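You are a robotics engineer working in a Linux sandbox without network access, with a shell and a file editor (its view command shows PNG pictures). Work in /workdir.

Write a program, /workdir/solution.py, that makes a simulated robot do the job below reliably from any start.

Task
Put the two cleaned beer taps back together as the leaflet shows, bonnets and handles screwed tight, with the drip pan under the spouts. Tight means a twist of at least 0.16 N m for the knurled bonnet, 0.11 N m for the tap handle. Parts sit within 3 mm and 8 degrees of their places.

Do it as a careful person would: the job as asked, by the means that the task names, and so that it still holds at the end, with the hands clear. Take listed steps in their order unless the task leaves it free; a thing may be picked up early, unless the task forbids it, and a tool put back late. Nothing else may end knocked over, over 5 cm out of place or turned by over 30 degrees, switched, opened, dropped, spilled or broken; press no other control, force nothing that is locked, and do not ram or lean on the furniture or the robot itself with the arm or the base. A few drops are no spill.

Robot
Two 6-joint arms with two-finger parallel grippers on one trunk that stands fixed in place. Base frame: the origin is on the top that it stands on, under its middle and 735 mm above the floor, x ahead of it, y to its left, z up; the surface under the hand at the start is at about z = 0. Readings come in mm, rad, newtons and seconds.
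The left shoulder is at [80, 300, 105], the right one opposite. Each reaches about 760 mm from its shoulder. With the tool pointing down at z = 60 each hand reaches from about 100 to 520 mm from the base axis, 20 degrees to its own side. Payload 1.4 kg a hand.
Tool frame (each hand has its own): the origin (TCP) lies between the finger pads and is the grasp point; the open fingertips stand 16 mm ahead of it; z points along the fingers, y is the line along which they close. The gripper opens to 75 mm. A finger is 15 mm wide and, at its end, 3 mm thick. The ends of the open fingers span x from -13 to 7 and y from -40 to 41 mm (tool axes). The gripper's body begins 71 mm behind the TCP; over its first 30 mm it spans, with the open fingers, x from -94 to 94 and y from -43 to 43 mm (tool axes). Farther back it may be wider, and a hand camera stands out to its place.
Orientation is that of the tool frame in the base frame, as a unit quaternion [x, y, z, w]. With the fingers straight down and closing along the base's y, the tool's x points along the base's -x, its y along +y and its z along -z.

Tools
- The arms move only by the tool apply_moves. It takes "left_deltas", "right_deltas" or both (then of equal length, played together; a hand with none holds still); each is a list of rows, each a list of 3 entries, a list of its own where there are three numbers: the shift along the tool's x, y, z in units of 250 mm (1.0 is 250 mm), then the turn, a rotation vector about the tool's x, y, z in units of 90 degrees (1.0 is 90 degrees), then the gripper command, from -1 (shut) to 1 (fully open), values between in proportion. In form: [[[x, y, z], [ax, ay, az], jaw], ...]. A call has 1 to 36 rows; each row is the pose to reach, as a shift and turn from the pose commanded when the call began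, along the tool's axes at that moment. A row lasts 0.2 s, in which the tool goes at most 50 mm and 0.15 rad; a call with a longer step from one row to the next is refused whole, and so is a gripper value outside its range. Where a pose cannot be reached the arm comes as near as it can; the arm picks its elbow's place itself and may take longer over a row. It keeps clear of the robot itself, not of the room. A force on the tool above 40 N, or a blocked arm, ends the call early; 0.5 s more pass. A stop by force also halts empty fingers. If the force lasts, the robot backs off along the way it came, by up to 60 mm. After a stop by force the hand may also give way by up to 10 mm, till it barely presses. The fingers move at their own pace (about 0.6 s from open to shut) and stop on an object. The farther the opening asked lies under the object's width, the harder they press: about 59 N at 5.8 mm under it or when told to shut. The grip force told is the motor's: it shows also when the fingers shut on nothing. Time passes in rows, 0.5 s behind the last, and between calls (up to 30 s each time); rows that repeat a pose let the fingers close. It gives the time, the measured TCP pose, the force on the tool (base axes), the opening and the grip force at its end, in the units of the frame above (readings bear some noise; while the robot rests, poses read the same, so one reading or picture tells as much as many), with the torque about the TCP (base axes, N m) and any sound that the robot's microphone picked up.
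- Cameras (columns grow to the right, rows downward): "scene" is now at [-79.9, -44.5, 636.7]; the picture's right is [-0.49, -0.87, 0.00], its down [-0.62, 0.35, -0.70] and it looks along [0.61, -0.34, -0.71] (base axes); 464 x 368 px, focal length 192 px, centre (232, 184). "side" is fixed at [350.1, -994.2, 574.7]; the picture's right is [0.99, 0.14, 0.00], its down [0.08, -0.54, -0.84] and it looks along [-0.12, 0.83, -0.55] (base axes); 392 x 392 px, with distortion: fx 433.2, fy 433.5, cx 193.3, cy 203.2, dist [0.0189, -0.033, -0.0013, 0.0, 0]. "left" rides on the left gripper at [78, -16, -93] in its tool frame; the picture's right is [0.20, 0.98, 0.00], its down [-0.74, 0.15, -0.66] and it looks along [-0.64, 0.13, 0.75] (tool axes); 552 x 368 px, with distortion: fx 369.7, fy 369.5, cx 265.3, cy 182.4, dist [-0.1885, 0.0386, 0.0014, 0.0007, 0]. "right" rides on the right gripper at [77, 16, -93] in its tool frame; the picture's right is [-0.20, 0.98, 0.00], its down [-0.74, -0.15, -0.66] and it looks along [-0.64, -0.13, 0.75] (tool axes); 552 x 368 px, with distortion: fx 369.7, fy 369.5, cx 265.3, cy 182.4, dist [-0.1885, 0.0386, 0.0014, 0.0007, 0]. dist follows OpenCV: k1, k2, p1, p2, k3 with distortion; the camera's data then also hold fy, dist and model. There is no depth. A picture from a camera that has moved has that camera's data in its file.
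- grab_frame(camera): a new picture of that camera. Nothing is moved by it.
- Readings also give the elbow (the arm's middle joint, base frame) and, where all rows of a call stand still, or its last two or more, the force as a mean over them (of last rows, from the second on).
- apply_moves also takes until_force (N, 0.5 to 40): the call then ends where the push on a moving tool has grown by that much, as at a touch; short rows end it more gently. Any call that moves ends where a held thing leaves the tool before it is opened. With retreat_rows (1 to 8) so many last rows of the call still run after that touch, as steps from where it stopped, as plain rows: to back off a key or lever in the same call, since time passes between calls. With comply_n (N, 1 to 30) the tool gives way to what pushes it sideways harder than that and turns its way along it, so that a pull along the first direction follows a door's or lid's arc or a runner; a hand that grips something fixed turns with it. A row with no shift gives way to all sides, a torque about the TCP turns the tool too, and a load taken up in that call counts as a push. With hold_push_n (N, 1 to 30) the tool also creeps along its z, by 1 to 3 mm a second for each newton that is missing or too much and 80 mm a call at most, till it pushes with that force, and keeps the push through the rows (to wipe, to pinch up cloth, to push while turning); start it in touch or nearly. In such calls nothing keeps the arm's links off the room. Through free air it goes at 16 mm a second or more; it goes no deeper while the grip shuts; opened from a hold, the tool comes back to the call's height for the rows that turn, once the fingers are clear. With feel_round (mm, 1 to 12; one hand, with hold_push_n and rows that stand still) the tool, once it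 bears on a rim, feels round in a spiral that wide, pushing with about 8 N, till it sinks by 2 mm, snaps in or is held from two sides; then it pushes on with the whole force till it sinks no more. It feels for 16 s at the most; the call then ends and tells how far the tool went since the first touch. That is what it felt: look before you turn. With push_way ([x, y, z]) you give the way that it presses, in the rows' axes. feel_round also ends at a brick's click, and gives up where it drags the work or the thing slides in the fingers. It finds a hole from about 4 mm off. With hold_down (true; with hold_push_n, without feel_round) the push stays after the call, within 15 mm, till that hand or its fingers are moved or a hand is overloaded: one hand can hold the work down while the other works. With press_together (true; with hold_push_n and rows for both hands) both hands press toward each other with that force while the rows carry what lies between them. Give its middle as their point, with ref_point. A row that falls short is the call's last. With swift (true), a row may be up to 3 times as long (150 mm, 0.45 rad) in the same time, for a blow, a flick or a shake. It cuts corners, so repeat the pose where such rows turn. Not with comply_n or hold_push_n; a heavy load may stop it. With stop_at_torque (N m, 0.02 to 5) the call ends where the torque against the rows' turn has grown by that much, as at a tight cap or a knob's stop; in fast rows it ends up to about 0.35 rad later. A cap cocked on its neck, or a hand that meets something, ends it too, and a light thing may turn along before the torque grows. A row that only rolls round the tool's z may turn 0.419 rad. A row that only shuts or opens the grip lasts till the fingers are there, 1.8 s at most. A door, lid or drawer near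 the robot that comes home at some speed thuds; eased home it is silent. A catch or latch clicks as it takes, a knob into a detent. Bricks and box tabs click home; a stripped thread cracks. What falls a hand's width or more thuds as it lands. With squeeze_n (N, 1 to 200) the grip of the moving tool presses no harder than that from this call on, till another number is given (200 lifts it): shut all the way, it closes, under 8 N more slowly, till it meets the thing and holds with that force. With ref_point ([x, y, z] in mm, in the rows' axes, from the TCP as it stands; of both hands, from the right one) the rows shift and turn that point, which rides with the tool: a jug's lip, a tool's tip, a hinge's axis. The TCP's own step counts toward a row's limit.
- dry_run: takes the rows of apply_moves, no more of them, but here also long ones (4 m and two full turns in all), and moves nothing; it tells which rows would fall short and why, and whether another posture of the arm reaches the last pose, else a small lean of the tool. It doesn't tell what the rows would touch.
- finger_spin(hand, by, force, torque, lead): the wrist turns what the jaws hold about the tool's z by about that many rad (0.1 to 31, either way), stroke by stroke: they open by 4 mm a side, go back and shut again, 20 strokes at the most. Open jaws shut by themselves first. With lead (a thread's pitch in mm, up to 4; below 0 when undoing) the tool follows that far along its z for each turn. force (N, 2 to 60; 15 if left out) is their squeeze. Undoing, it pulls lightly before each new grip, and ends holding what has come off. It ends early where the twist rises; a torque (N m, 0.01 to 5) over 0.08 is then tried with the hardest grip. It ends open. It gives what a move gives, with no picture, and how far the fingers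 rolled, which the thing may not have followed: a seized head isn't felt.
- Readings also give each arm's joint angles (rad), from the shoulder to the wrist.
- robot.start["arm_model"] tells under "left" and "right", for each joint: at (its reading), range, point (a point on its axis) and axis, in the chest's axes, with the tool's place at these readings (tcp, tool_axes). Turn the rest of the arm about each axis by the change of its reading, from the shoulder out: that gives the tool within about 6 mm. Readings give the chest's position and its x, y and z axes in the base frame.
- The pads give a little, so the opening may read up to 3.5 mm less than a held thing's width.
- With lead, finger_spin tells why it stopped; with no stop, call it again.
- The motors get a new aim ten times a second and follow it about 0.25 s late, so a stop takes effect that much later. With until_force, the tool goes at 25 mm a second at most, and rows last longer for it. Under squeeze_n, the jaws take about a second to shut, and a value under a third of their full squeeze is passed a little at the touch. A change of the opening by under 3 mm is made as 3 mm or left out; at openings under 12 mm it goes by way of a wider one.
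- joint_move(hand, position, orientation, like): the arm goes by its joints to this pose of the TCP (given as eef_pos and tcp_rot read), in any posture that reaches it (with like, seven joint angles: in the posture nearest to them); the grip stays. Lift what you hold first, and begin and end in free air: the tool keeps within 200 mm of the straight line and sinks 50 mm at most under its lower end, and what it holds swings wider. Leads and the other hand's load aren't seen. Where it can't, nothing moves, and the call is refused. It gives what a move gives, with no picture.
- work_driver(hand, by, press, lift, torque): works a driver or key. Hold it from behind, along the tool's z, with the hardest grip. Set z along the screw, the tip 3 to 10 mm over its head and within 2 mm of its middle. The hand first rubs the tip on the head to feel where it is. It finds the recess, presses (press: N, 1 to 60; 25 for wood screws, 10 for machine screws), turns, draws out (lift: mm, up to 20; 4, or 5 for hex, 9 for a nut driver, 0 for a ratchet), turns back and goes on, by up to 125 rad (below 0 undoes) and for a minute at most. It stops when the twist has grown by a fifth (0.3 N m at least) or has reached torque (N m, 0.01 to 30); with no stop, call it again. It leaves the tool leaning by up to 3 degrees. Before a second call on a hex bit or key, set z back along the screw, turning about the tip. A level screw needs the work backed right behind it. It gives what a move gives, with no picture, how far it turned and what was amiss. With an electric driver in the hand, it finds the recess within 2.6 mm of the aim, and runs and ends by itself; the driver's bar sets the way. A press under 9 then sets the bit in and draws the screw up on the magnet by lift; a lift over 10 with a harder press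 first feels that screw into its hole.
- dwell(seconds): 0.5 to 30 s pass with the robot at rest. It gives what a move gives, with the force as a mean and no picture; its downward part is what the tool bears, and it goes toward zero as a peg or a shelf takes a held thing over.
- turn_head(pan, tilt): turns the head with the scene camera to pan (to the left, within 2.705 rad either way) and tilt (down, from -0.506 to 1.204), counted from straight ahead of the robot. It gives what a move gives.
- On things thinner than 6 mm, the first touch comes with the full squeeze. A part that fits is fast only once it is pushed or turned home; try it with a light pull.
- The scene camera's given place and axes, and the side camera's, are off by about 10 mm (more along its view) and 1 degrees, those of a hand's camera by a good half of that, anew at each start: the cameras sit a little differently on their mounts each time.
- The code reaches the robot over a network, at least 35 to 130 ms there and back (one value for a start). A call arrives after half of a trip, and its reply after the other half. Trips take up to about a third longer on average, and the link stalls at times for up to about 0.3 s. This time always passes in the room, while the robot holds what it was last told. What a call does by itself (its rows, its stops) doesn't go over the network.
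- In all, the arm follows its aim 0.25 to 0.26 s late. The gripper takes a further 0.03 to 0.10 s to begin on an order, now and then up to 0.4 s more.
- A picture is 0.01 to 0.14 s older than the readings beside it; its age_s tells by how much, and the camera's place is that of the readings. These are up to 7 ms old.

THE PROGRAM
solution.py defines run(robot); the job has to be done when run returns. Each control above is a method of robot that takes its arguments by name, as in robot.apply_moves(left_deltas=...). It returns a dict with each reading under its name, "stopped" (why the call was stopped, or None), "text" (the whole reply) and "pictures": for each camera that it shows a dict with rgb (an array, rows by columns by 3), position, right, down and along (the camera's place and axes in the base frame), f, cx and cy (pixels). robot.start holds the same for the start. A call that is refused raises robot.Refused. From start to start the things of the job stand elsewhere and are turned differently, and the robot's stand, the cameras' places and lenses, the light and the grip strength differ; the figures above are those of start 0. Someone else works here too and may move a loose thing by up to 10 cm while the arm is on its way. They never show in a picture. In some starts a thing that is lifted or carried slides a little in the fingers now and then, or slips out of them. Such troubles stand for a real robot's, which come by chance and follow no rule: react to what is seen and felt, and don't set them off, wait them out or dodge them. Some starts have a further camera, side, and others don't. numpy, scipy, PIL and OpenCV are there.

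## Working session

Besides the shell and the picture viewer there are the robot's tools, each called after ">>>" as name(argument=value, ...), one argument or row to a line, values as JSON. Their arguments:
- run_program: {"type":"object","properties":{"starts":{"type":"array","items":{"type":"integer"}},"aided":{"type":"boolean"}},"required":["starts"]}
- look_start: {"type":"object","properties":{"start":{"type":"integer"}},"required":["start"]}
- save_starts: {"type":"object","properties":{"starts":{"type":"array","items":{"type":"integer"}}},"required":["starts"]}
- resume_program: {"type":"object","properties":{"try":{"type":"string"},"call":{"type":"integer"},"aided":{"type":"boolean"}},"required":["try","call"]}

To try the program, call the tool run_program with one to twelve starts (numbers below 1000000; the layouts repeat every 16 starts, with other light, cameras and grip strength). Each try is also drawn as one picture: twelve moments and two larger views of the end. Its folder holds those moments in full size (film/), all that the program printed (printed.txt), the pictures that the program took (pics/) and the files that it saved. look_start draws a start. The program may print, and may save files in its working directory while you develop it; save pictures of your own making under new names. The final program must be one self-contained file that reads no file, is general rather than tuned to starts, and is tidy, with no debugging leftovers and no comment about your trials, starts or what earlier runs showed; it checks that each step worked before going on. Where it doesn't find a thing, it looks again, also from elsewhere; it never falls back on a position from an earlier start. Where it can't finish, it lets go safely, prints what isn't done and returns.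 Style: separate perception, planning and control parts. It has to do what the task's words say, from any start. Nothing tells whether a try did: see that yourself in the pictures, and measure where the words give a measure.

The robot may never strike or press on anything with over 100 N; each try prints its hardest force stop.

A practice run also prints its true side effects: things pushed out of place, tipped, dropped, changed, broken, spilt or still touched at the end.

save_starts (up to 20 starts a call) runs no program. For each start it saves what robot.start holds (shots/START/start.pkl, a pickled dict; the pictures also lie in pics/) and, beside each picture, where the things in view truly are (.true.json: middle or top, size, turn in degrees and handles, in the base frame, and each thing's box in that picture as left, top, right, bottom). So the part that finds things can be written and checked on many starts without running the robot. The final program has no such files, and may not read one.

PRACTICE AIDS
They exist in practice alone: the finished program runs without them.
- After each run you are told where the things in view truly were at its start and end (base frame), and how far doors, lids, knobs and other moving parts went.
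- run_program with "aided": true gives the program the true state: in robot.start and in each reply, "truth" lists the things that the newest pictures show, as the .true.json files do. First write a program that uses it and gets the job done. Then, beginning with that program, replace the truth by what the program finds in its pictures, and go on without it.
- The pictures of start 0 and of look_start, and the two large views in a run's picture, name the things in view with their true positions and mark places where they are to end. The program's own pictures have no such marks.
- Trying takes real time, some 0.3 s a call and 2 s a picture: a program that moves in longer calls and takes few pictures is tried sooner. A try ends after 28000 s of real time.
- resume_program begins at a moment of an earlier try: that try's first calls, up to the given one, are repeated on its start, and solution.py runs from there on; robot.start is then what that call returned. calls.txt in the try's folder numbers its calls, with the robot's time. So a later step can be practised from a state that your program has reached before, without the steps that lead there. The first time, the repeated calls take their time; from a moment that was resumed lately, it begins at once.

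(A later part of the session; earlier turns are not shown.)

```bash
cd /workdir && cat src/30_picture.py src/32_fingers.py src/34_world.py
```

```text
# ======================================================================================
# Perception: pictures and edges
# ======================================================================================

class Picture:
    """One camera picture with its lens."""

    def __init__(self, data):
        self.rgb = np.asarray(data["rgb"], np.float32)
        self.sharp = cv2.GaussianBlur(self.rgb, (0, 0), 0.6)
        self.size = np.array(self.rgb.shape[1::-1])
        self.focal = np.array([data["f"], data.get("fy", data["f"])])
        self.centre = np.array([data["cx"], data["cy"]])
        self.distortion = np.asarray(data.get("dist", np.zeros(5)), float)
        axes = np.array([data["right"], data["down"], data["along"]]).T
        self.told_pose = pose(data["position"], Rotation.from_matrix(axes).as_matrix())
        self._edge_maps = None

    def project(self, camera, points):
        local = (points - camera[:3, 3]) @ camera[:3, :3]
        depth = np.maximum(local[..., 2], 1.0)
        return self.through_lens(local[..., 0] / depth, local[..., 1] / depth)

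    def through_lens(self, x, y):
        squared = np.minimum(x * x + y * y, 2.0)
        k1, k2, p1, p2, k3 = self.distortion
        scale = 1 + squared * (k1 + squared * (k2 + squared * k3))
        bent = np.stack([x * scale + 2 * p1 * x * y + p2 * (squared + 2 * x * x),
                         y * scale + 2 * p2 * x * y + p1 * (squared + 2 * y * y)], -1)
        return bent * self.focal + self.centre

    def holds(self, pixels, border=3):
        return ((pixels >= border) & (pixels < self.size - 1 - border)).all(-1)

    def rays(self, camera, pixels):
        lens = np.array([[self.focal[0], 0, self.centre[0]], [0, self.focal[1], self.centre[1]], [0, 0, 1]])
        flat = cv2.undistortPoints(np.array(pixels, float).reshape(-1, 1, 2), lens, self.distortion).reshape(-1, 2)
        return np.c_[flat, np.ones(len(flat))] @ camera[:3, :3].T

    def edges_across(self, pixels, normals, reach):
        """Along each normal: the offsets at which the picture has an edge, and how clear each is (0 to 1)."""
        steps = np.arange(-reach - 1, reach + 1.01, 0.5)
        profiles = 0
        for side in (-1, 0, 1):
            spots = (pixels + side * normals[:, ::-1] * [-1, 1])[:, None] + steps[:, None] * normals[:, None]
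            profiles = profiles + cv2.remap(self.sharp, spots.astype(np.float32), None, cv2.INTER_CUBIC, borderMode=cv2.BORDER_REPLICATE)
        slope = np.linalg.norm(profiles[:, 4:] - profiles[:, :-4], axis=2) / 6
        before, here, after = slope[:, :-2], slope[:, 1:-1], slope[:, 2:]
        peak = (here > before) & (here >= after) & (here > 2.0)
        offsets = steps[3:-3] + 0.25 * (before - after) / np.where(peak, before - 2 * here + after, -np.inf)
        return offsets, peak * here / (here + 8)

    def edge_maps(self):
        """How clearly each pixel lies on an edge, for eight directions of the edge's normal."""
        if self._edge_maps is None:
            soft = cv2.GaussianBlur(self.rgb, (0, 0), 1.3)
            dx, dy = cv2.Sobel(soft, -1, 1, 0, scale=1 / 8), cv2.Sobel(soft, -1, 0, 1, scale=1 / 8)
            xx, xy, yy = (dx * dx).sum(2), (dx * dy).sum(2), (dy * dy).sum(2)
            slopes = np.array([np.sqrt(np.maximum(xx * c * c + 2 * xy * c * s + yy * s * s, 0))
                               for c, s in zip(np.cos(np.arange(8) * np.pi / 8), np.sin(np.arange(8) * np.pi / 8))], np.float32)
            clear = np.maximum(slopes - np.roll(slopes, 4, axis=0), 0)
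            self._edge_maps = clear / (clear + 4)
        return self._edge_maps

    def edge_score(self, pixels, normals, covered=None):
        """The mean edge clarity under outlines (last axis: their points); unseen points count a little."""
        directions = np.round(np.arctan2(normals[..., 1], normals[..., 0]) / (np.pi / 8)).astype(int) % 8
        seen = self.holds(pixels, 1)
        columns, rows = np.moveaxis(np.clip(pixels + 0.5, 0, self.size - 1).astype(int), -1, 0)
        if covered is not None:
            seen &= ~covered[rows, columns]
        return np.where(seen, self.edge_maps()[directions, rows, columns], 0.12).mean(-1)


class Outline:
    """Points on the visible edges of shapes, as a camera sees them."""

    def __init__(self, picture, camera, points, tangents, owners=None):
        self.points = points
        self.owners = np.zeros(len(points), int) if owners is None else owners
        self.pixels = picture.project(camera, points)
        slopes = np.stack([picture.project(camera, points + 0.01 * axis) - self.pixels for axis in np.eye(3)], -1) / 0.01
        along = unit(np.einsum("nij,nj->ni", slopes, tangents))
        self.normals = along[:, ::-1] * [1, -1]
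        self.gradients = np.einsum("ni,nij->nj", self.normals, slopes)

    def __len__(self):
        return len(self.points)

    def keep(self, chosen):
        for name in ("points", "owners", "pixels", "normals", "gradients"):
            setattr(self, name, getattr(self, name)[chosen])
        return self

    def keep_seen(self, picture, covered=None):
        self.keep(picture.holds(self.pixels))
        if covered is not None:
            self.keep(~covered[self.pixels[:, 1].astype(int), self.pixels[:, 0].astype(int)])
        return self

    def motion(self, pivot):
        """How far each edge point moves across itself, in pixels, per twist of its shape about the pivot."""
        return np.c_[self.gradients, cross(self.points - pivot, self.gradients)]


def nearest_edges(edges, expected, blur):
    """The edge near each expected offset, and the trust (0 to 1) that there is one."""
    offsets, clarity = edges
    weights = clarity * np.exp(-0.5 * ((offsets - expected[:, None]) / blur) ** 2)
    total = weights.sum(1)
    return (weights * offsets).sum(1) / np.maximum(total, 1e-12), total / (total + 0.15)


def clarity_near(picture, outline, play):
    """The mean edge clarity under the outline, at best if it may shift by this many pixels."""
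    if len(outline) < 5:
        return 0.0
    steps = np.arange(-play, play + 0.1, 0.5)
    offsets, clarity = picture.edges_across(outline.pixels, outline.normals, 5)
    expected = (grid(steps, steps)[:, :2] @ outline.normals.T)[..., None]
    return np.minimum((clarity * np.exp(-0.5 * ((offsets - expected) / 0.7) ** 2)).sum(2), 1).mean(1).max()


def fit_to_edges(outline_at, picture, covariance, blurs, start=None):
    """Finds the change of some parameters that lays an outline on the picture's edges.

    outline_at(change) gives the outline, its motion per parameter and each point's weight.
    Returns the change, its covariance, the last outline and the trust in each of its points.
    """
    change = np.zeros(len(covariance)) if start is None else start.copy()
    prior = information = np.linalg.inv(covariance)
    for blur in blurs:
        outline, motion, weights = outline_at(change)
        trust, step = np.zeros(len(outline)), np.zeros(len(change))
        if not len(outline):
            break
        edges = picture.edges_across(outline.pixels, outline.normals, int(2.5 * blur + 2))
        for _ in range(6):
            offsets, trust = nearest_edges(edges, motion @ step, blur)
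            weighted = motion.T * (trust * weights / min(blur, 1.5) ** 2)
            information = prior + weighted @ motion
            step = np.linalg.solve(information, weighted @ offsets - prior @ change)
        change = change + step
    return change, np.linalg.inv(information), outline, trust


def search_edges(picture, outline, motion, weights, covariance, starts=150):
    """The change of parameters, sought from many starts a few pixels apart, that lays an outline on the most edges."""
    values, vectors = np.linalg.eigh(covariance)
    root = vectors * np.sqrt(np.maximum(values, 0))
    _, sizes, ways = np.linalg.svd(motion @ root / np.sqrt(len(motion)), full_matrices=False)
    ways, sizes = root @ ways[sizes > 0.25].T, sizes[sizes > 0.25]
    basis, rows, reach = motion @ ways, np.arange(len(motion)), 20
    offsets, clarity = picture.edges_across(outline.pixels, outline.normals, reach + 0.5)
    steps = np.arange(-reach, reach + 0.1, 0.5)
    trials = np.random.default_rng(0).normal(size=(starts, len(sizes))) * np.minimum(1, 3.5 / sizes) * np.linspace(0, 1.4, starts)[:, None]
    products = (basis[:, :, None] * basis[:, None]).reshape(len(basis), -1)
    for blur in (2.0, 1.3, 0.8):
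        kernel = np.exp(-0.5 * ((steps[:, None] - steps) / blur) ** 2)
        total = clarity @ kernel
        nearest, trust = (clarity * offsets) @ kernel / np.maximum(total, 1e-9), weights[:, None] * total / (total + 0.15)
        for _ in range(5):
            columns = np.clip(np.round((trials @ basis.T + reach) * 2).astype(int), 0, len(steps) - 1)
            trusted = trust[rows, columns]
            information = (trusted @ products).reshape(starts, len(sizes), len(sizes)) + np.eye(len(sizes))
            trials = np.linalg.solve(information, ((trusted * nearest[rows, columns]) @ basis)[..., None])[..., 0]
    return ways @ trials[(np.minimum(total[rows, columns], 1) @ weights - 0.1 * (trials ** 2).sum(1)).argmax()]


def silhouette(picture, camera, hulls, grow=0):
    """The pixels covered by the convex hulls of these sets of points."""
    mask = np.zeros(picture.rgb.shape[:2], np.uint8)
    for points in hulls:
        local = carry(inverse(camera), points)
        hull = cv2.convexHull((local[:, :2] / np.maximum(local[:, 2:], 1)).astype(np.float32))[:, 0]
        border = np.linspace(hull, np.roll(hull, -1, axis=0), 40, axis=1).reshape(-1, 2)
        pixels = picture.through_lens(*np.clip(border, -1.3, 1.3).T)
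        cv2.fillPoly(mask, [(pixels * 8).astype(np.int32)], 1, shift=3)
    if grow:
        mask = cv2.dilate(mask, cv2.getStructuringElement(cv2.MORPH_ELLIPSE, (2 * grow + 1, 2 * grow + 1)))
    return mask > 0


def finger_corners(opening, side):
    return (FINGER_CORNERS + [0, opening / 2, 0]) * [1, side, 1]


def finger_hulls(opening, sides=(1, -1)):
    return [finger_corners(opening, side)[piece] for side in sides for piece in FINGER_PIECES] + [PALM.corners()]


def finger_outline(picture, mount, opening):
    points, tangents = [], []
    for side in (1, -1):
        corners = finger_corners(opening, side)
        for first, second in FINGER_EDGES:
            way = corners[second] - corners[first]
            count = max(3, int(np.linalg.norm(way) / 1.5))
            points.append(corners[first] + np.outer((np.arange(count) + 1) / (count + 1), way))
            tangents.append(np.tile(way, (count, 1)))
    outline = Outline(picture, mount, np.vstack(points), np.vstack(tangents))
    outline.keep(picture.holds(outline.pixels, 5))
    mask = silhouette(picture, mount, finger_hulls(opening))
    inside = [mask[tuple((outline.pixels + gap * outline.normals + 0.5).astype(int).T[::-1])] for gap in (-3, 3)]
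    return outline.keep(inside[0] != inside[1])


def best_shift(picture, outline, reach, covered=None, rolls=(0.0,)):
    """How far each outline point moves across itself under the shift and roll that suit the picture best."""
    thinned = slice(None, None, max(1, len(outline) // 250))
    middle = outline.pixels.mean(0)
    sideways = (outline.pixels - middle)[:, ::-1] * [-1, 1]
    steps = np.arange(-(reach // 2) * 2, reach + 1, 2)
    shifts = np.stack(np.meshgrid(steps, steps), -1).reshape(-1, 1, 2)
    scores = np.array([picture.edge_score((outline.pixels + roll * sideways)[thinned] + shifts, outline.normals[thinned], covered)
                       for roll in rolls])
    roll, shift = np.unravel_index(scores.argmax(), scores.shape)
    return ((shifts[shift] + rolls[roll] * sideways) * outline.normals).sum(1)


def change_for(offsets, motion, covariance):
    """The likeliest change of parameters that moves an outline by about these offsets."""
    weighted = motion.T * (10 / len(offsets))
    return np.linalg.solve(np.linalg.inv(covariance) + weighted @ motion, weighted @ offsets)


def fit_fingers(picture, opening, mount, covariance, depth=None):
    """Refines the camera's pose in the tool frame; with a depth, starts from a wide search that much nearer."""
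    def outline_at(change):
        camera = nudged(mount, change)
        outline = finger_outline(picture, camera, opening)
        return outline, -outline.motion(camera[:3, 3]), np.full(len(outline), 0.5)

    start, blurs = np.zeros(6), (2.5, 1.5, 0.8)
    if depth is not None:
        start[:3], blurs = depth * mount[:3, 2], (6, 4) + blurs
        for reach in (40, 12):
            outline, motion, _ = outline_at(start)
            start += change_for(best_shift(picture, outline, reach, rolls=(-0.03, 0, 0.03)), motion, covariance)
    change, covariance, _, trust = fit_to_edges(outline_at, picture, covariance, blurs, start)
    return trust.mean(), nudged(mount, change), covariance


def find_mount(shots, told_mount):
    """The hand camera's true pose in the tool frame, from (picture, opening) pairs; None if the fingers don't show."""
    covariance = np.diag([7.0] * 3 + [0.01] * 3) ** 2
    fits = [fit_fingers(*shots[0], told_mount, covariance, depth) for depth in range(-18, 19, 6)]
    match, mount, covariance = max(fits, key=lambda fit: fit[0])
    for shot in shots[1:]:
        match, mount, covariance = fit_fingers(*shot, mount, covariance)
    return mount if match > 0.6 else None


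# ======================================================================================
# Perception: where the things are, and what the arm's errors are
# ======================================================================================

STANDING = (0.1, 0.002, 0.002)
GOOD_MATCH = 0.5


class Thing:
    """A thing of some kind with its pose; match and seen tell how it showed in the last picture."""

    def __init__(self, kind, frame):
        self.kind, self.pose = kind, frame
        self.match, self.seen, self.sightings = 0.0, 0, 0

    @property
    def position(self):
        return self.pose[:3, 3]

    def point(self, x=0.0, y=0.0, z=0.0):
        return carry(self.pose, [x, y, z])

    def shows(self):
        return self.seen >= 10 and self.match >= GOOD_MATCH


class View:
    """A hand camera picture with the arm's state, and the pixels that the hand and its load cover."""

    def __init__(self, picture, joints, sense, mount, opening):
        self.picture, self.joints, self.sense, self.mount, self.opening = picture, joints, sense, mount, opening
        self.by_side = {side: silhouette(picture, mount, finger_hulls(opening, [side]), 3) for side in (1, -1)}
        self.fingers = self.covered = self.by_side[1] | self.by_side[-1]

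    def behind_fingers(self, outline):
        """Which points of an outline in the tool frame the fingers may hide; one hides nothing on the camera's side of its pad."""
        columns, rows = outline.pixels.astype(int).T
        return np.any([mask[rows, columns] & (np.maximum(side * outline.points[:, 1], side * self.mount[1, 3]) > self.opening / 2 - 1)
                       for side, mask in self.by_side.items()], axis=0)


def outline_of(picture, camera, placed, covered=None, blockers=(), spacing=4):
    """The outline of (kind, pose) pairs, less what they, the blockers and the covered pixels hide."""
    eye = camera[:3, 3]
    points, tangents, owners, solids = [np.zeros((0, 3))], [np.zeros((0, 3))], [np.zeros(0, int)], []
    for index, (kind, frame) in enumerate(list(placed) + list(blockers)):
        local_eye = carry(inverse(frame), eye)
        for solid in SOLIDS[kind]:
            way = carry(frame, solid.centre) - eye
            distance = np.linalg.norm(way)
            if way @ camera[:3, 2] < 0.65 * distance - solid.radius:
                continue
            solids.append((solid, frame, way))
            if index < len(placed):
                spots, ways = solid.edges(local_eye, spacing * distance / picture.focal[0])
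                points.append(carry(frame, spots))
                tangents.append(ways @ frame[:3, :3].T)
                owners.append(np.full(len(spots), index))
    outline = Outline(picture, camera, np.vstack(points), np.vstack(tangents), np.concatenate(owners))
    outline.keep(unit(outline.points - eye) @ camera[:3, 2] > 0.65).keep_seen(picture, covered)
    rays, hidden = unit(outline.points - eye), np.zeros(len(outline), bool)
    for solid, frame, way in solids:
        near = ~hidden & (way @ way - (rays @ way) ** 2 < solid.radius ** 2)
        if near.any():
            back = inverse(frame)
            hidden[near] = solid.hides(carry(back, outline.points[near]), carry(back, eye))
    return outline.keep(~hidden)


def point_weights(outline, kinds):
    """Neighbouring edge points err alike, so each thing counts as a limited number of them."""
    counts = np.bincount(outline.owners, minlength=len(kinds))
    limits = np.array([{"stand": 90, "pan": 50}.get(kind, 25) for kind in kinds])
    return np.minimum(1, limits / np.maximum(counts, 1))[outline.owners]


class World:
    """A Kalman filter over the arm's errors and the poses of the things."""

    def __init__(self, arm):
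        self.arm, self.things = arm, []
        self.covariance = np.diag(arm.spread ** 2)
        self.last_joints = arm.chain.rest

    def slot(self, thing):
        start = len(self.arm.errors) + 6 * self.things.index(thing)
        return slice(start, start + 6)

    def of_kind(self, kind):
        return [thing for thing in self.things if thing.kind == kind]

    def spread(self, thing):
        return np.sqrt(np.diag(self.covariance)[self.slot(thing)])

    def _following(self, thing, leader):
        """The twist of a thing per twist of another one that carries it."""
        matrix = np.eye(6)
        matrix[:3, 3:] = cross(np.eye(3), thing.position - leader.position).T
        return matrix

    def add(self, thing, spread, on=None):
        size = len(self.covariance)
        grow = np.vstack([np.eye(size), np.zeros((6, size))])
        if on is not None:
            grow[size:, self.slot(on)] = self._following(thing, on)
        self.covariance = grow @ self.covariance @ grow.T
        self.covariance[size:, size:] += np.diag(np.square(spread))
        self.things.append(thing)
        return thing

    def remove(self, thing):
        kept = np.delete(np.arange(len(self.covariance)), self.slot(thing))
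        self.covariance = self.covariance[np.ix_(kept, kept)]
        self.things.remove(thing)

    def loosen(self, thing, spread, riders=()):
        """Allows for a move of the thing, and of those that ride on it."""
        moves = np.zeros((len(self.covariance), 6))
        for each in (thing, *riders):
            moves[self.slot(each)] = self._following(each, thing) * spread
        self.covariance += moves @ moves.T

    def _let_drift(self, joints):
        """The arm's unexplained errors change as it moves."""
        travel = np.abs(joints - self.last_joints)
        kept = np.full(6, 0.96 * np.exp(-travel.max() / 0.3))
        kept[0] *= np.exp(-travel[0] / 0.01)
        slot = self.arm.slot["drift"]
        self.arm.errors[slot] *= kept
        self.covariance[slot] *= kept[:, None]
        self.covariance[:, slot] *= kept
        self.covariance[slot, slot] += np.diag((1 - kept ** 2) * self.arm.spread[slot] ** 2)
        self.last_joints = joints

    def camera(self, view):
        return self.arm.camera(view.joints, view.sense)[0]

    def _outline(self, view, things, change):
        count = len(self.arm.errors)
        before = self.arm.errors
        self.arm.errors = before + change[:count]
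        camera, twists = self.arm.camera(view.joints, view.sense)
        self.arm.errors = before
        placed = [(thing.kind, nudged(thing.pose, change[self.slot(thing)])) for thing in things]
        others = [(thing.kind, thing.pose) for thing in self.things if thing not in things]
        outline = outline_of(view.picture, camera, placed, view.covered, others)
        motion = np.zeros((len(outline), len(change)))
        motion[:, :count] = -outline.motion(camera[:3, 3]) @ twists
        for index, thing in enumerate(things):
            own = outline.owners == index
            motion[own, self.slot(thing)] = outline.motion(placed[index][1][:3, 3])[own]
        return outline, motion, point_weights(outline, [thing.kind for thing in things])

    def _fit(self, view, things, covariance):
        """The score of the best fit under this covariance, and what fit_to_edges tells of it."""
        def outline_at(change):
            return self._outline(view, things, change)

        start = np.zeros(len(covariance))
        outline, motion, weights = outline_at(start)
        spread = np.percentile(np.sqrt(((motion @ covariance) * motion).sum(1)), 80) if len(outline) >= 10 else 0
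        for reach, rolls in ((min(60, int(3 * spread)), np.arange(-4, 5) * 0.025), (10, (-0.015, 0, 0.015))) if spread > 5 else ():
            if len(outline) >= 10:
                start += change_for(best_shift(view.picture, outline, reach, view.covered, rolls), motion, covariance)
                outline, motion, weights = outline_at(start)
        for _ in range(int(spread > 1.5) + int(spread > 5)):
            if len(outline) >= 10:
                start += search_edges(view.picture, outline, motion, weights, covariance)
                outline, motion, weights = outline_at(start)
        change, covariance, outline, trust = fit_to_edges(outline_at, view.picture, covariance, (1.4, 0.8), start)
        weights = point_weights(outline, [thing.kind for thing in things])
        return trust @ weights / (weights.sum() + 5), change, covariance, outline, trust

    def _doubted(self):
        """The covariance if the arm's errors were much less well known than the pictures so far suggest."""
        covariance, count = self.covariance.copy(), len(self.arm.errors)
        covariance[:count, :count] += np.diag((0.25 * self.arm.spread) ** 2)
        return covariance

    def observe(self, view, things=None):
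        """Corrects the estimate by the edges of these things. Those that don't fit the picture are left out."""
        self._let_drift(view.joints)
        things = list(self.things if things is None else things)
        fit = self._fit(view, things, self.covariance)
        if fit[0] < 0.68 and len(fit[3]) > 100:
            fit = max(fit, self._fit(view, things, self._doubted()), key=lambda each: each[0] + 0.04 * (each is fit))
        while True:
            _, change, covariance, outline, trust = fit
            for index, thing in enumerate(things):
                own = outline.owners == index
                thing.seen, thing.match = own.sum(), trust[own].mean() if own.any() else 0.0
            fitting = [thing for thing in things if thing.seen < 10 or thing.shows()]
            if len(fitting) == len(things):
                break
            if not fitting:
                return
            things = fitting
            fit = self._fit(view, things, self.covariance)
        self.arm.errors = self.arm.errors + change[:len(self.arm.errors)]
        for thing in self.things:
            thing.pose = nudged(thing.pose, change[self.slot(thing)])
        self.covariance = (covariance + covariance.T) / 2
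```

```bash
cd /workdir && cat src/35_judge.py src/36_search.py 
```

```text
# ======================================================================================
# Perception: the part in the hand, and how parts sit
# ======================================================================================

Fit = namedtuple("Fit", "score match seen pose covariance")


def fit_shape(picture, outline_for, frame, pivot, covariance, search=True):
    """The pose near a frame at which outline_for(pose) suits the picture best. The covariance is of a twist about the pivot."""
    def moved(change):
        return shifted(turned(frame, pivot, change[3:]), change[:3])

    def outline_at(change):
        outline = outline_for(moved(change))
        return outline, outline.motion(pivot + change[:3]), point_weights(outline, ["part"])

    start = np.zeros(6)
    outline, motion, weights = outline_at(start)
    if search and len(outline) >= 10:
        start = search_edges(picture, outline, motion, weights, covariance)
    change, left, _, trust = fit_to_edges(outline_at, picture, covariance, (1.5, 0.8), start)
    outline = outline_for(moved(change))
    if min(len(outline), len(trust)) < 10:
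        return Fit(0.0, 0.0, 0, frame, covariance)
    return Fit(clarity_near(picture, outline, 0) - 0.012 * change @ np.linalg.solve(covariance, change), trust.mean(), len(trust), moved(change), left)


class Load(Thing):
    """The part in the hand, with its pose in the tool frame. It may sink between the pads, or be pushed askew."""

    PLAY = np.diag([0.6, 0.15, 0.6, 0.007, 0.018, 0.007]) ** 2
    ASKEW = np.diag([1.2, 0.2, 1.5, 0.02, 0.1, 0.02]) ** 2

    def __init__(self, kind, frame, grip_point):
        super().__init__(kind, frame)
        self.grip_point, self.covariance = grip_point, self.PLAY

    def hulls(self):
        return [carry(self.pose, solid.corners()) for solid in SOLIDS[self.kind]]

    def observe(self, view, down, blockers):
        """Corrects the pose by the picture, allowing for a slip if that suits it clearly better. All is in the tool frame."""
        def outline_for(frame):
            outline = outline_of(view.picture, view.mount, [(self.kind, frame)], None, blockers, 3)
            return outline.keep(~view.behind_fingers(outline))

        def fit_after(sink, doubt, search=True):
            fit = fit_shape(view.picture, outline_for, shifted(self.pose, sink * down[:3]), self.grip_point, self.covariance + doubt, search)
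            return fit._replace(score=fit.score - (sink / 36) ** 2)

        down = np.r_[down * [1, 0, 1], 0, 0, 0]
        steady = fit_after(0, self.PLAY / 16, False)
        slips = [fit_after(sink, self.PLAY * sink / 2 + 2 * np.outer(down, down)) for sink in (2, 5, 8, 11)] + [fit_after(0, self.ASKEW)]
        slipped = max(slips, key=lambda fit: fit.score)
        self.fits = [steady, slipped]
        fit = slipped if slipped.score > 1.2 * steady.score + 0.03 else steady
        self.match, self.seen = fit.match, fit.seen
        if self.shows():
            self.pose, self.covariance = fit.pose, fit.covariance
        view.covered = view.fingers | silhouette(view.picture, view.mount, self.hulls(), 3)


def tongue_scores(view, lever, yaws):
    """How well the picture shows the tongue of the held lever at each of these turns about its stem."""
    outlines = [outline_of(view.picture, view.mount, [("tongue", lever.pose @ upright(0, yaw))], view.fingers, [("lever", lever.pose)], 2) for yaw in yaws]
    return np.array([clarity_near(view.picture, outline, 1.5) for outline in outlines])


def pan_on_stand(sights):
    """How the pan lies on the stand: flat, or with one end on a rail. Sights are views with the camera in the stand's frame."""
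    roll = np.arctan2(RAIL_TOP - PLATE_TOP, PAN_SIZE[0])
    guesses = [(0, y, 1.5) for y in (-2, 2)] + [(side, side * y, 2.0) for side in (1, -1) for y in (5, 10)]
    results = []
    for (side, y, play), x in product(guesses, range(-80, -46, 4)):
        frame = pose((x, y, PLATE_TOP + abs(side) * PAN_SIZE[0] / 2 * roll), rotation([side * roll, 0, 0])) @ upright(0, np.pi / 2)
        fit, scores = Fit(0, 0, 0, frame, np.diag([2.0, play, 0.3, 0.003, 0.005, 0.03]) ** 2), []
        for view, camera in sights:
            def outline_for(frame):
                return outline_of(view.picture, camera, [("pan", frame)], view.covered, [("stand", np.eye(4))])

            fit = fit_shape(view.picture, outline_for, fit.pose, fit.pose[:3, 3], fit.covariance + np.diag([0.3] * 3 + [0.002] * 3) ** 2)
            scores.append(fit.score)
        results.append(fit._replace(score=np.mean(scores)))
    return max(results, key=lambda fit: fit.score)


def seal_in_socket(view, camera, side):
    """Tells whether a tap's seal shows "seated" or "askew", else None. The camera is given in the stand's frame."""
    def clarity(frame):
        outline = outline_of(view.picture, camera, [("seal", frame)], view.covered, [("stand", np.eye(4))], 2)
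        return clarity_near(view.picture, outline, 1) * min(1, len(outline) / 25)

    def is_red(frame):
        face = carry(frame, circle(7.4, 4, 36))
        face = face[~np.any([solid.hides(face, camera[:3, 3]) for solid in SOLIDS["stand"]], axis=0)]
        logs = np.log(view.picture.sharp + 6)
        red = sample(logs[..., 0] - logs[..., 1], view.picture, view.picture.project(camera, face), view.covered) > 0.5
        return red.sum() > max(4, len(red) / 2)

    seated = pose((NECK_X, side * NECK_Y, SOCKET_FLOOR))
    askew = max((seated @ pose(UP * (8.8 * np.sin(tilt) + 1.2) + level(way), rotation(-tilt * level(way + np.pi / 2))) @ pose((0, 0, -2))
                 for tilt, way in product((0.45, 0.55, 0.65), np.arange(16) * np.pi / 8)), key=clarity)
    if clarity(askew) > max(0.48, clarity(seated)) and is_red(askew):
        return "askew"
    return "seated" if is_red(seated) else None


# ======================================================================================
# Perception: searching by colour
# ======================================================================================

def ramp(values, low, high):
    return np.clip((values - low) / (high - low), 0, 1)


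def sample(image, picture, pixels, covered=None):
    """The image's values at these pixels; NaN where they can't be seen."""
    columns, rows = np.moveaxis(np.clip(pixels + 0.5, 0, picture.size - 1).astype(int), -1, 0)
    seen = picture.holds(pixels, 1)
    if covered is not None:
        seen &= ~covered[rows, columns]
    values = image[rows, columns]
    return np.where(seen.reshape(seen.shape + (1,) * (values.ndim - seen.ndim)), values, np.nan)


def mean_seen(values, share=0.6):
    """The mean over the last axis; NaN where too few values were seen."""
    count = np.isfinite(values).sum(-1)
    return np.where(count >= share * values.shape[-1], np.nansum(values, -1) / np.maximum(count, 1), np.nan)


def board_grid(board, step, margin=0.0):
    half = np.array(BOARD_SIZE[:2]) / 2 + margin
    return carry(board, grid(np.arange(-half[0], half[0], step), np.arange(-half[1], half[1], step)))


def colour_cues(picture, camera, board, covered=None):
    """Maps from 0 to 1 of the things' colours, judged against the grey of the board."""
    logs = np.log(picture.sharp + 6)
    greys = sample(logs, picture, picture.project(camera, board_grid(board, 8, -25)), covered)
    greys = greys[np.isfinite(greys[:, 0])]
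    if len(greys) < 10:
        return None
    logs = logs - np.median(greys, axis=0)
    light, red, yellow = logs.mean(2), logs[..., 0] - logs[..., 1], logs[..., 1] - logs[..., 2]
    return {
        "red": ramp(red - np.maximum(yellow, 0), 0.35, 0.65),
        "white": ramp(light, 0.15, 0.35) * ramp(red + yellow, 0.55, 0.4),
        "brass": ramp(yellow - 0.5 * red, 0.35, 0.55),
        "dark wood": ramp(red, 0.2, 0.32) * ramp(red, 0.85, 0.65) * ramp(yellow - red, 0.1, -0.02) * ramp(light, 0.1, -0.15),
        "light wood": ramp(yellow, 0.12, 0.22) * ramp(red, 0.05, 0.13) * ramp(yellow, 0.7, 0.5) * ramp(light, -0.6, -0.3),
        "dark": ramp(light, -0.4, -0.8) * ramp(np.hypot(red, yellow), 0.3, 0.2),
        "grey": ramp(np.hypot(red, yellow), 0.2, 0.1) * ramp(light, 0.45, 0.25) * ramp(light, -1.3, -0.9),
    }


def best_places(scores, places, least, apart, most=4):
    scores, found = np.nan_to_num(scores, nan=-1.0), []
    while len(found) < most and len(scores) and scores.max() > least:
        best = scores.argmax()
        found.append((scores[best], places[best]))
        scores = np.where(np.linalg.norm(places - places[best], axis=1) < apart, -1.0, scores)
    return found


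def contrast(cue, picture, camera, places, inside, outside, covered=None):
    """For a shape at each place: how much more of the cue lies on its inside points than on those around it."""
    means = [mean_seen(sample(cue, picture, picture.project(camera, places[:, None] + points), covered)) for points in (inside, outside)]
    return means[0] - means[1]


def find_board_and_stand(picture):
    """The rough poses of the board and the stand in the work frame, from an overview picture; or None."""
    camera = shifted(picture.told_pose, -UP * BOARD_SIZE[2])
    logs = np.log(cv2.GaussianBlur(picture.rgb, (0, 0), 1.2) + 6)
    greyness = np.clip(logs[..., 2] - logs[..., 0], -0.6, 0.1)

    def border(inset):
        x, y = np.array(BOARD_SIZE[:2]) / 2 - inset
        return np.vstack([grid([-x, x], np.linspace(-y, y, 9)), grid(np.linspace(-x, x, 6)[1:-1], [-y, y])])

    def best_pose(cue, places, yaws, inside, outside):
        scores = np.array([contrast(cue, picture, camera, places, carry(upright(0, yaw), inside), carry(upright(0, yaw), outside)) for yaw in yaws])
        yaw, place = np.unravel_index(np.nan_to_num(scores, nan=-1.0).argmax(), scores.shape)
        return scores[yaw, place], upright(places[place], yaws[yaw])

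    yaws = np.radians(np.arange(-48, 49, 6))
    _, board = best_pose(greyness, grid(np.arange(200, 601, 20), np.arange(-600, 601, 20)), yaws, border(30), border(-30))
    near = np.arange(-32, 33, 4)
    score, board = best_pose(greyness, board[:3, 3] + grid(near, near), heading(board) + np.radians(np.arange(-6, 7)), border(8), border(-8))
    cues = colour_cues(picture, camera, board)
    if not score > 0.1 or cues is None:
        return None
    places = board_grid(board, 3, -50)
    brass = np.vstack([grid([55], np.linspace(-68, 68, 8), 100), np.linspace([50, 0, 30], [50, 0, 75], 5)])
    places = places[mean_seen(sample(cues["brass"], picture, picture.project(camera, places[:, None] + brass))) > 0.25]
    score, stand = best_by_edges(picture, camera, "stand", places, heading(board) + np.radians(np.arange(-30, 31, 3)))
    return (board, stand) if score > 0.2 else None


def best_by_edges(picture, camera, kind, places, yaws, covered=None):
    """The score and the pose, among these places and headings, at which a thing's edges suit the picture best."""
    best = (0.0, None)
    middle = places.mean(0) if len(places) else None
    for yaw in yaws if len(places) else ():
        frame = upright(middle, yaw)
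        eye = carry(inverse(frame), camera[:3, 3])
        points, tangents = (np.vstack(each) for each in zip(*[solid.edges(eye, 3.0) for solid in SOLIDS[kind]]))
        shown = ~np.any([solid.hides(points, eye) for solid in SOLIDS[kind]], axis=0)
        thinned = slice(None, None, max(1, shown.sum() // 120))
        points, tangents = points[shown][thinned] @ frame[:3, :3].T, unit(tangents[shown][thinned]) @ frame[:3, :3].T
        pixels = picture.project(camera, places[:, None] + points)
        normals = (picture.project(camera, places[:, None] + points + tangents) - pixels)[..., ::-1] * [1, -1]
        scores = picture.edge_score(pixels, normals, covered)
        if scores.max() > best[0]:
            best = (scores.max(), upright(places[scores.argmax()], yaw))
    return best


# For each small part: its colour, points within it, points on the board around it, and the height of its base.
PATTERNS = {
    "seal": ("red", circle(7.4, 3.5), circle(17, 0), PEG_TOP),
    "ring": ("white", circle(6.7, 5.5), circle(17, 0), PEG_TOP),
    "bonnet": ("brass", np.vstack([circle(13, 19), circle(13, 3)]), circle(32, 8), 0.0),
    "holder": ("light wood", np.vstack([circle(11.5, 15), circle(10, 3)]), circle(26, 7), 0.0),
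    "handle": ("dark wood", np.vstack([circle(6, z, 4) for z in (26, 36, 46, 56)]), circle(22, 4), 0.0),
}


def candidates(kind, view, camera, board, cues):
    """The poses at which the picture may show a thing of this kind, the likeliest first."""
    def share(colour, points):
        pixels = view.picture.project(camera, places[:, None] + points)
        return mean_seen(sample(cues[colour], view.picture, pixels, view.covered))

    if kind == "pan":
        places = board_grid(board, 3, 5)
        places = places[share("dark", circle(14, 12)) > 0.25]
        places = places[share("grey", circle(48, 5)) > 0.4]
        score, frame = best_by_edges(view.picture, camera, kind, places, np.radians(np.arange(-90, 90, 4)), view.covered)
        return [frame] if score > 0.4 else []
    colour, inside, outside, height = PATTERNS[kind]
    places = board_grid(board, 2.5, 10) + UP * height
    places = places[share(colour, inside[::3]) > 0.3]
    places = places[share("grey", outside) > 0.55]
    scores = share(colour, inside) - share(colour, outside)
    if kind == "handle":
        ferrule = share("brass", circle(5, 6, 6))
        scores = np.minimum(scores, ferrule) + 0.1 * (scores + ferrule)
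    return [upright(place) for _, place in best_places(scores, places, 0.45, 25)]


def near(things, position, reach):
    return [thing for thing in things if np.linalg.norm((thing.position - position)[:2]) < reach]


def discover_levers(world, view):
    """Looks for levers that stand in the holders in view."""
    for holder in world.of_kind("holder"):
        if holder.shows() and not near(world.of_kind("lever"), holder.position, 15):
            lever = world.add(Thing("lever", upright(holder.point(z=BALL_IN_HOLDER))), (0.4, 0.4, 0.3, 0.03, 0.03, 1e-3), holder)
            world.observe(view, [lever])
            if not (lever.shows() and lever.match > 0.6):
                world.remove(lever)
    for lever in world.of_kind("lever"):
        lever.sightings += lever.shows()


def discover(world, view, board, kinds):
    """Searches the view for things of these kinds: a known one gains a sighting, a new one joins the world."""
    camera = world.camera(view)
    cues = colour_cues(view.picture, camera, board, view.covered)
    if cues is None:
        return
    for stand in world.of_kind("stand"):
        steel = silhouette(view.picture, camera, [carry(stand.pose, solid.corners()) for solid in SOLIDS["stand"]], 2)
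        for colour in set(cues) - {"red", "grey"}:
            cues[colour][steel] = 0

    for kind in kinds:
        if kind == "lever":
            discover_levers(world, view)
            continue
        for frame in candidates(kind, view, camera, board, cues):
            known = [thing for thing in near(world.of_kind(kind), frame[:3, 3], 8) if thing.shows()]
            if not known:
                height = 4.0 if kind in ("seal", "ring") else STANDING[0]
                new = world.add(Thing(kind, frame), (4, 4, height, *STANDING[1:], 0.06 if kind == "pan" else 1e-3))
                world.observe(view, [new])
                rivals = near([thing for thing in world.things if thing is not new], new.position, 70 if kind == "pan" else 18)
                rivals = [thing for thing in rivals if thing.kind == kind or (kind != "pan" and thing.kind not in ("stand", "lever"))]
                wins = new.shows() and new.match > max([0.7] + [thing.match + 0.04 for thing in rivals])
                for thing in rivals if wins else [new]:
                    world.remove(thing)
                known = [new] if wins else []
            for thing in known:
                thing.sightings += 1
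```

```bash
cd /workdir && cat src/40_plan.py src/50_servo.py src/80_job.py
```

```text
# ======================================================================================
# Planning
# ======================================================================================

def tool_pose(position, yaw, pitch):
    """The tool pointing down, its fingertips swung forward by the pitch, facing along the yaw."""
    return pose(position, rotation(UP * yaw) @ rotation([0, -pitch, 0]) @ np.diag([-1.0, 1.0, -1.0]))


def by_tip(tip, yaw, pitch):
    """The tool pose that has the middle of the fingertips' ends at this point."""
    tool = tool_pose(tip, yaw, pitch)
    return shifted(tool, -tool[:3, :3] @ TIP)


SKINS = {kind: np.vstack([solid.skin() for solid in solids]) for kind, solids in SOLIDS.items()}
DIRECTIONS = unit(np.delete(np.indices((3, 3, 3)).reshape(3, -1).T - 1.0, 13, axis=0))
TRAVEL_GAP = 14.0


def leaned(tool, pivot, bearing, angle):
    """The tool swung about the pivot so that it points farther out along the bearing."""
    return turned(tool, pivot, -angle * level(bearing + np.pi / 2))


def holding(load, tool, position, axis=UP):
    """The tool pose nearest to the given one that has its load at this position, along this axis."""
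    present = (tool @ load.pose)[:3, 2]
    tool = turned(tool, tool[:3, 3], unit(cross(present, axis)) * np.arccos(np.clip(present @ axis, -1, 1)))
    return shifted(tool, position - carry(tool, load.position))


class Room:
    """Tells how far the hand and its load keep from the things and the board."""

    def __init__(self, things, opening, load=None):
        self.points = np.vstack([carry(thing.pose, SKINS[thing.kind]) for thing in things])
        pieces = finger_hulls(opening) + [WRIST.corners(), HAND_CAMERA.corners()] + (load.hulls() if load else [])
        pieces += [(FINGER_BASE.corners() + [0, opening / 2, 0]) * [1, side, 1] for side in (1, -1)]
        self.corners = np.vstack(pieces)
        self.pieces = []
        for piece in pieces:
            normals = np.unique(np.vstack([ConvexHull(piece).equations[:, :3], DIRECTIONS]).round(3), axis=0)
            self.pieces.append((piece.min(0) - 30, piece.max(0) + 30, normals, (piece @ normals.T).max(0)))

    def gap(self, tool):
        local = carry(inverse(tool), self.points)
        local = local[(np.abs(local) < 220).all(1)]
        gap = min(30.0, carry(tool, self.corners)[:, 2].min())
        for low, high, normals, extents in self.pieces:
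            near = local[((local > low) & (local < high)).all(1)]
            if len(near):
                gap = min(gap, (near @ normals.T - extents).max(1).min())
        return gap


class Planner:
    """Turns true tool poses into joint angles and finds ways between them."""

    def __init__(self, world):
        self.world, self.arm, self.chain = world, world.arm, world.arm.chain
        self.foot = self.chain.pivots[0] * [1, 1, 0]

    def bearing(self, point):
        return np.arctan2(point[1] - self.foot[1], point[0] - self.foot[0])

    def joints_for(self, tool, guess=None, margin=0.025):
        """The joint angles for this pose, or None if it is out of reach."""
        if guess is None:
            bearing = self.bearing(tool[:3, 3])
            roll = wrapped(bearing - np.arctan2(tool[1, 1], tool[0, 1]) + np.pi / 2)
            guess = self.arm.USUAL_POSTURE + [bearing, 0, 0, 0, 0, roll]
        joints = self.chain.solve(tool, guess, self.arm.forward)
        return joints if joints is not None and self.chain.margin(joints) >= margin and self._spares_itself(joints) else None

    def _spares_itself(self, joints):
        tool, pivots, _ = self.chain.forward(joints)
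        trunk = np.vstack([np.linspace(self.foot, pivots[1], 5), np.linspace(pivots[1], pivots[2], 12)])
        return np.linalg.norm(trunk - carry(tool, self.arm.mount[:3, 3]), axis=1).min() > 90

    def nearest(self, tool, margin=0.05):
        """Joint angles for this position, with the tool leaned no more than its reach requires; or None."""
        for angle in sorted(np.radians(np.arange(-20, 41, 2)), key=abs):
            joints = self.joints_for(leaned(tool, tool[:3, 3], self.bearing(tool[:3, 3]), angle), margin=margin)
            if joints is not None:
                return joints
        return None

    def _ways_out(self, joints):
        """Ways from a pose into free air: none, straight up, and up and back toward the arm's foot."""
        tool = self.arm.forward(joints)[0]
        outward = level(self.bearing(tool[:3, 3]))
        back = -outward * max(0.0, (tool[:3, 3] - self.foot) @ outward - 200)
        lists = [[UP * rise] for rise in (25, 60, 100, 150, 200)]
        lists += [[UP * rise, UP * rise + back] for rise in (25, 70, 120)] + [[back], [back, back + UP * 110]]
        ways = [[self.nearest(shifted(tool, shift)) for shift in shifts] for shifts in lists]
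        return [[joints]] + [[joints] + way for way in ways if all(stop is not None for stop in way)]

    def route(self, start, goal, room):
        """The shortest clear way between two postures, as a list of postures after the first."""
        ends = [(tool[:3, 3], room.gap(tool) - 1.5) for tool in (self.arm.forward(joints)[0] for joints in (start, goal))]
        known = {}

        def is_free(joints, widening):
            tool = self.arm.forward(joints)[0]
            return room.gap(tool) >= min(TRAVEL_GAP, *(gap + widening * np.linalg.norm(tool[:3, 3] - end) for end, gap in ends))

        def is_clear(first, second, widening):
            key = (id(first), id(second), widening)
            if key not in known:
                steps = np.linspace(first, second, 2 + int(np.abs(second - first).max() / 0.03))
                known[key] = all(is_free(joints, widening) for joints in steps)
            return known[key]

        if is_clear(start, goal, 0.15):
            return [goal]
        ways_in = self._ways_out(goal)
        ways = [out + back[::-1] for out in self._ways_out(start) for back in ways_in]
        ways.sort(key=lambda way: np.abs(np.diff(way, axis=0) * [1.5, 1.5, 1, 0.5, 0.5, 0.3]).max(1).sum())
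        for widening in (0.15, 0.03):
            for way in ways:
                if all(is_clear(first, second, widening) for first, second in zip(way, way[1:])):
                    return way[1:]
        raise Trouble("there is no clear way")

    def least_pitch(self, tools_at, wish):
        """The smallest pitch from the wish on at which all of tools_at(pitch) are within reach."""
        for pitch in wish + np.radians(np.arange(0, 40)):
            if all(self.joints_for(tool, margin=0.045) is not None for tool in tools_at(pitch)):
                return pitch
        raise Trouble("a place is out of reach")

    def widest_stroke(self, tip, room):
        """The pitch at which the tool swings farthest about the vertical through this tip, and the least and most yaw."""
        def limit(pitch, sense):
            yaw = None
            for trial in self.bearing(tip) + sense * np.arange(0, 1.35, 0.1):
                tool = by_tip(tip, trial, pitch)
                if self.joints_for(tool, margin=0.06) is None or room.gap(tool) < 10:
                    break
                yaw = trial
            return yaw

        options = [(pitch, limit(pitch, -1), limit(pitch, 1)) for pitch in np.radians(np.arange(8, 41, 4))]
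        options = [option for option in options if option[1] is not None]
        if not options:
            raise Trouble("there is no room to turn the hand")
        return max(options, key=lambda option: option[2] - option[1] - 2.2 * option[0])

    def roomiest(self, tip, yaws, pitch, room):
        """The yaw with which the tool comes down to this tip most freely; the earlier ones are preferred."""
        def merit(yaw):
            tools = [by_tip(tip + UP * rise, yaw, pitch) for rise in (0, 15, 40)]
            if any(self.joints_for(tool, margin=0.08) is None for tool in tools):
                return -np.inf
            return sum(min(room.gap(tool), 12) for tool in tools) - 0.5 * list(yaws).index(yaw)

        return max(yaws, key=merit)

    def outlook(self, bearing, distance, height, pitch):
        return tool_pose(self.foot + distance * level(bearing) + UP * height, bearing, np.radians(pitch))

    def survey(self, board, stand, rise=0):
        """Poses for looking over the board, from the stand outward to either end."""
        ends = sorted(self.bearing(carry(board, [0, side * BOARD_SIZE[1] / 2, 0])) for side in (1, -1))
        middle = self.bearing(stand[:3, 3])
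        outward = [np.linspace(middle, end, 4)[1:] for end in (ends[1] - 0.1, ends[0] + 0.05)]
        stops = [(middle, 205, 16), (middle, 165, 6)]
        for bearings in outward:
            stops += [(bearing, 205, 18) for bearing in bearings] + [(bearing + 0.1, 165, 6) for bearing in bearings[::-1]]
        return [self.outlook(bearing, 215 - rise / 2, height + rise, pitch) for bearing, height, pitch in stops]

    def around(self, point):
        """Poses for looking at the board around a point, those with no room for the hand left out."""
        bearing, distance = self.bearing(point), np.linalg.norm((point - self.foot)[:2])
        stops = [self.outlook(bearing + turn, max(190, distance - back), 150, 8)
                 for turn, back in ((0, 60), (0, 130), (0.25, 80), (-0.25, 80), (0, -10))]
        room = Room(self.world.things, FULL_OPENING)
        return [stop for stop in stops if room.gap(stop) > TRAVEL_GAP]
# ======================================================================================
# Control: the arm
# ======================================================================================

FRICTION = np.array([0.006, 0.016, 0.017, 0.015, 0.012, 0.013])
SHAKE_SIGNS = np.array([1, 1, -1, 1, -1, 1])
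MOST_ROWS = 36


class Servo:
    """Drives one arm by joint angles. Each joint trails its command by its friction."""

    def __init__(self, robot, hand, chain):
        self.robot, self.hand, self.chain = robot, hand, chain
        self.command, self.joints, self.sense = chain.rest.copy(), chain.rest.copy(), np.zeros(6)
        self.reply, self.jaw, self.squeeze = robot.start, FULL_OPENING, 200
        self.sag = np.zeros(6)

    def reading(self, name):
        return np.array(self.reply[f"{self.hand}_{name}"])

    @property
    def opening(self):
        return float(self.reading("opening"))

    def told_tool(self):
        return pose(self.reading("eef_pos"), Rotation.from_quat(self.reading("tcp_rot")).as_matrix())

    def _take(self, reply):
        self.reply = reply
        told = self.reading("joint angles")[JOINTS]
        joints = self.chain.solve(self.told_tool(), told)
        joints = told if joints is None or np.abs(joints - told).max() > 0.01 else joints
        self.sense = np.clip(self.sense + (joints - self.joints) / 0.003, -1, 1)
        self.joints = joints

    def _divided(self, commands):
        """The commands, with more put between those that lie farther apart than a row may go."""
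        rows, last = [], self.command
        for command in commands:
            step = twist_between(self.chain.forward(last)[0], self.chain.forward(command)[0])
            count = 1 + int(max(np.linalg.norm(step[:3]) / 45, np.linalg.norm(step[3:]) / 0.145))
            rows += [last + (command - last) * (i + 1) / count for i in range(count)]
            last = command
        return rows

    def play(self, commands, jaw=None):
        """Sends joint commands, one a row, and an opening for the fingers."""
        commands = self._divided(np.clip(commands + self.sag, self.chain.low + 0.002, self.chain.high - 0.002))
        self.jaw = self.jaw if jaw is None else float(np.clip(jaw, 0, FULL_OPENING))
        for first in range(0, len(commands), MOST_ROWS):
            back, rows = inverse(self.chain.forward(self.command)[0]), []
            for command in commands[first:first + MOST_ROWS]:
                step = back @ self.chain.forward(command)[0]
                rows.append([(step[:3, 3] / 250).tolist(), (rotation_vector(step[:3, :3]) / (np.pi / 2)).tolist(), 2 * self.jaw / FULL_OPENING - 1])
            self._take(self.robot.apply_moves(**{f"{self.hand}_deltas": rows}, squeeze_n=self.squeeze))
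            self.command, reason = command, self.reply["stopped"]
            if reason or "out of reach" in self.reply["text"]:
                self.rest()
            if reason:
                raise Trouble(f"the arm {reason}")

    def rest(self):
        """Commands the arm to stay where it is, which makes the commanded pose known again after a stop."""
        self.command = np.clip(self.joints, self.chain.low + 0.002, self.chain.high - 0.002)
        tool = self.chain.forward(self.command)[0]
        self._take(self.robot.joint_move(hand=self.hand, position=tool[:3, 3].tolist(), orientation=Rotation.from_matrix(tool[:3, :3]).as_quat().tolist(),
                                         like=self.reading("joint angles").tolist()))

    def leading(self, path):
        """The commands that draw the joints along a path against their friction."""
        commands, expected = [], self.joints.copy()
        for joints in path:
            way = joints - expected
            moving = np.abs(way) > 0.001
            commands.append(joints + FRICTION * np.sign(way) * moving)
            expected = np.where(moving, joints, expected)
        return np.array(commands)

    def stepped(self, waypoints, pace):
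        """A path through the waypoints in rows of at most this pace in mm, and a turn to match."""
        path, last = [], self.joints
        for joints in waypoints:
            step = twist_between(self.chain.forward(last)[0], self.chain.forward(joints)[0])
            turn = max(np.linalg.norm(step[3:]), np.abs(joints - last).max())
            count = int(max(np.linalg.norm(step[:3]) / pace, turn / min(0.07, pace / 250))) + 1
            path += [last + (joints - last) * (i + 1) / count for i in range(count)]
            last = joints

    def follow(self, waypoints, pace=20.0, jaw=None):
        self.play(self.leading(self.stepped(waypoints, pace)), jaw)

    def shake_to(self, target, chosen=1.0, strongest=1.6, rows=12):
        """Rocks the chosen joints about the target with a dying swing, so that friction leaves them near it.

        What they still lack is taken for sag and made up for from then on, so the hand has to be in free air.
        """
        swings = np.linspace(strongest, 0.8, rows) * (-1) ** (np.arange(rows) // 2)
        self.play(np.vstack([target + np.outer(swings, FRICTION * SHAKE_SIGNS * chosen), target]))
        self.sense = self.sense * (1 - chosen)
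        error = (target - self.joints) * chosen
        self.sag = np.clip(self.sag + error - np.clip(error, -0.002, 0.002), -0.03, 0.03)
        return np.abs(error).max()

    def shake_along(self, path, chosen=1.0, strength=1.1):
        """Follows a path while rocking the chosen joints just enough to keep them from sticking."""
        swings = strength * (-1) ** (np.arange(len(path)) // 2)
        self.play(np.vstack([path + np.outer(swings, FRICTION * SHAKE_SIGNS * chosen), path[-1]]))
        self.sense = self.sense * (1 - chosen)

    def grip(self, opening, force=200):
        self.squeeze = force
        self.play(np.tile(self.command - self.sag, (2, 1)), opening)

    def picture(self, camera):
        return Picture(self.robot.grab_frame(camera=camera)["pictures"][camera])


# ======================================================================================
# The job
# ======================================================================================

MOST_TRIES = 5
TAPS = {"right": -1, "left": 1}


def leaflet():
    """The tasks in their order: a name, the key of the part, and the steps that put it in place and finish it."""
    tasks = [("drip pan", "pan", lay_pan, push_pan)]
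    steps = (("seal", put_seal, seat_seal), ("lever", put_lever, None), ("ring", put_ring, None),
             ("bonnet", put_bonnet, partial(screw_tight, "bonnet")), ("handle", put_handle, partial(screw_tight, "handle")))
    for (kind, put, finish), (tap, side) in product(steps, TAPS.items()):
        tasks.append((f"{kind} of the {tap} tap", (kind, side), partial(put, side=side), finish and partial(finish, side=side)))
    return tasks


def carry_out(worker, key, put, finish):
    """Does one task, beginning anew after trouble."""
    for tries_left in reversed(range(MOST_TRIES)):
        try:
            if key not in worker.fitted:
                put(worker)
            if finish:
                finish(worker)
            return
        except Trouble:
            if not tries_left:
                raise
            worker.recover()


def withdraw(worker):
    """Leaves the hand empty and well away from the taps."""
    try:
        worker.recover()
        worker.travel(worker.plan.outlook(worker.plan.bearing(worker.stand.position) - 0.5, 200, 200, 20), FULL_OPENING)
    except (Trouble, worker.servo.robot.Refused) as trouble:
        worker.servo.grip(FULL_OPENING)
        print(f"The hand could not withdraw: {trouble}.")


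def run(robot):
    tasks, worker = leaflet(), None
    try:
        worker = Worker(robot)
        worker.survey()
        while tasks:
            carry_out(worker, *tasks[0][1:])
            tasks.pop(0)
        print("Both taps are put together and the drip pan is in place.")
    except (Trouble, robot.Refused) as trouble:
        print(f"Stopped because {trouble}. Not done: {', '.join(task[0] for task in tasks)}.")
    if worker:
        withdraw(worker)
```

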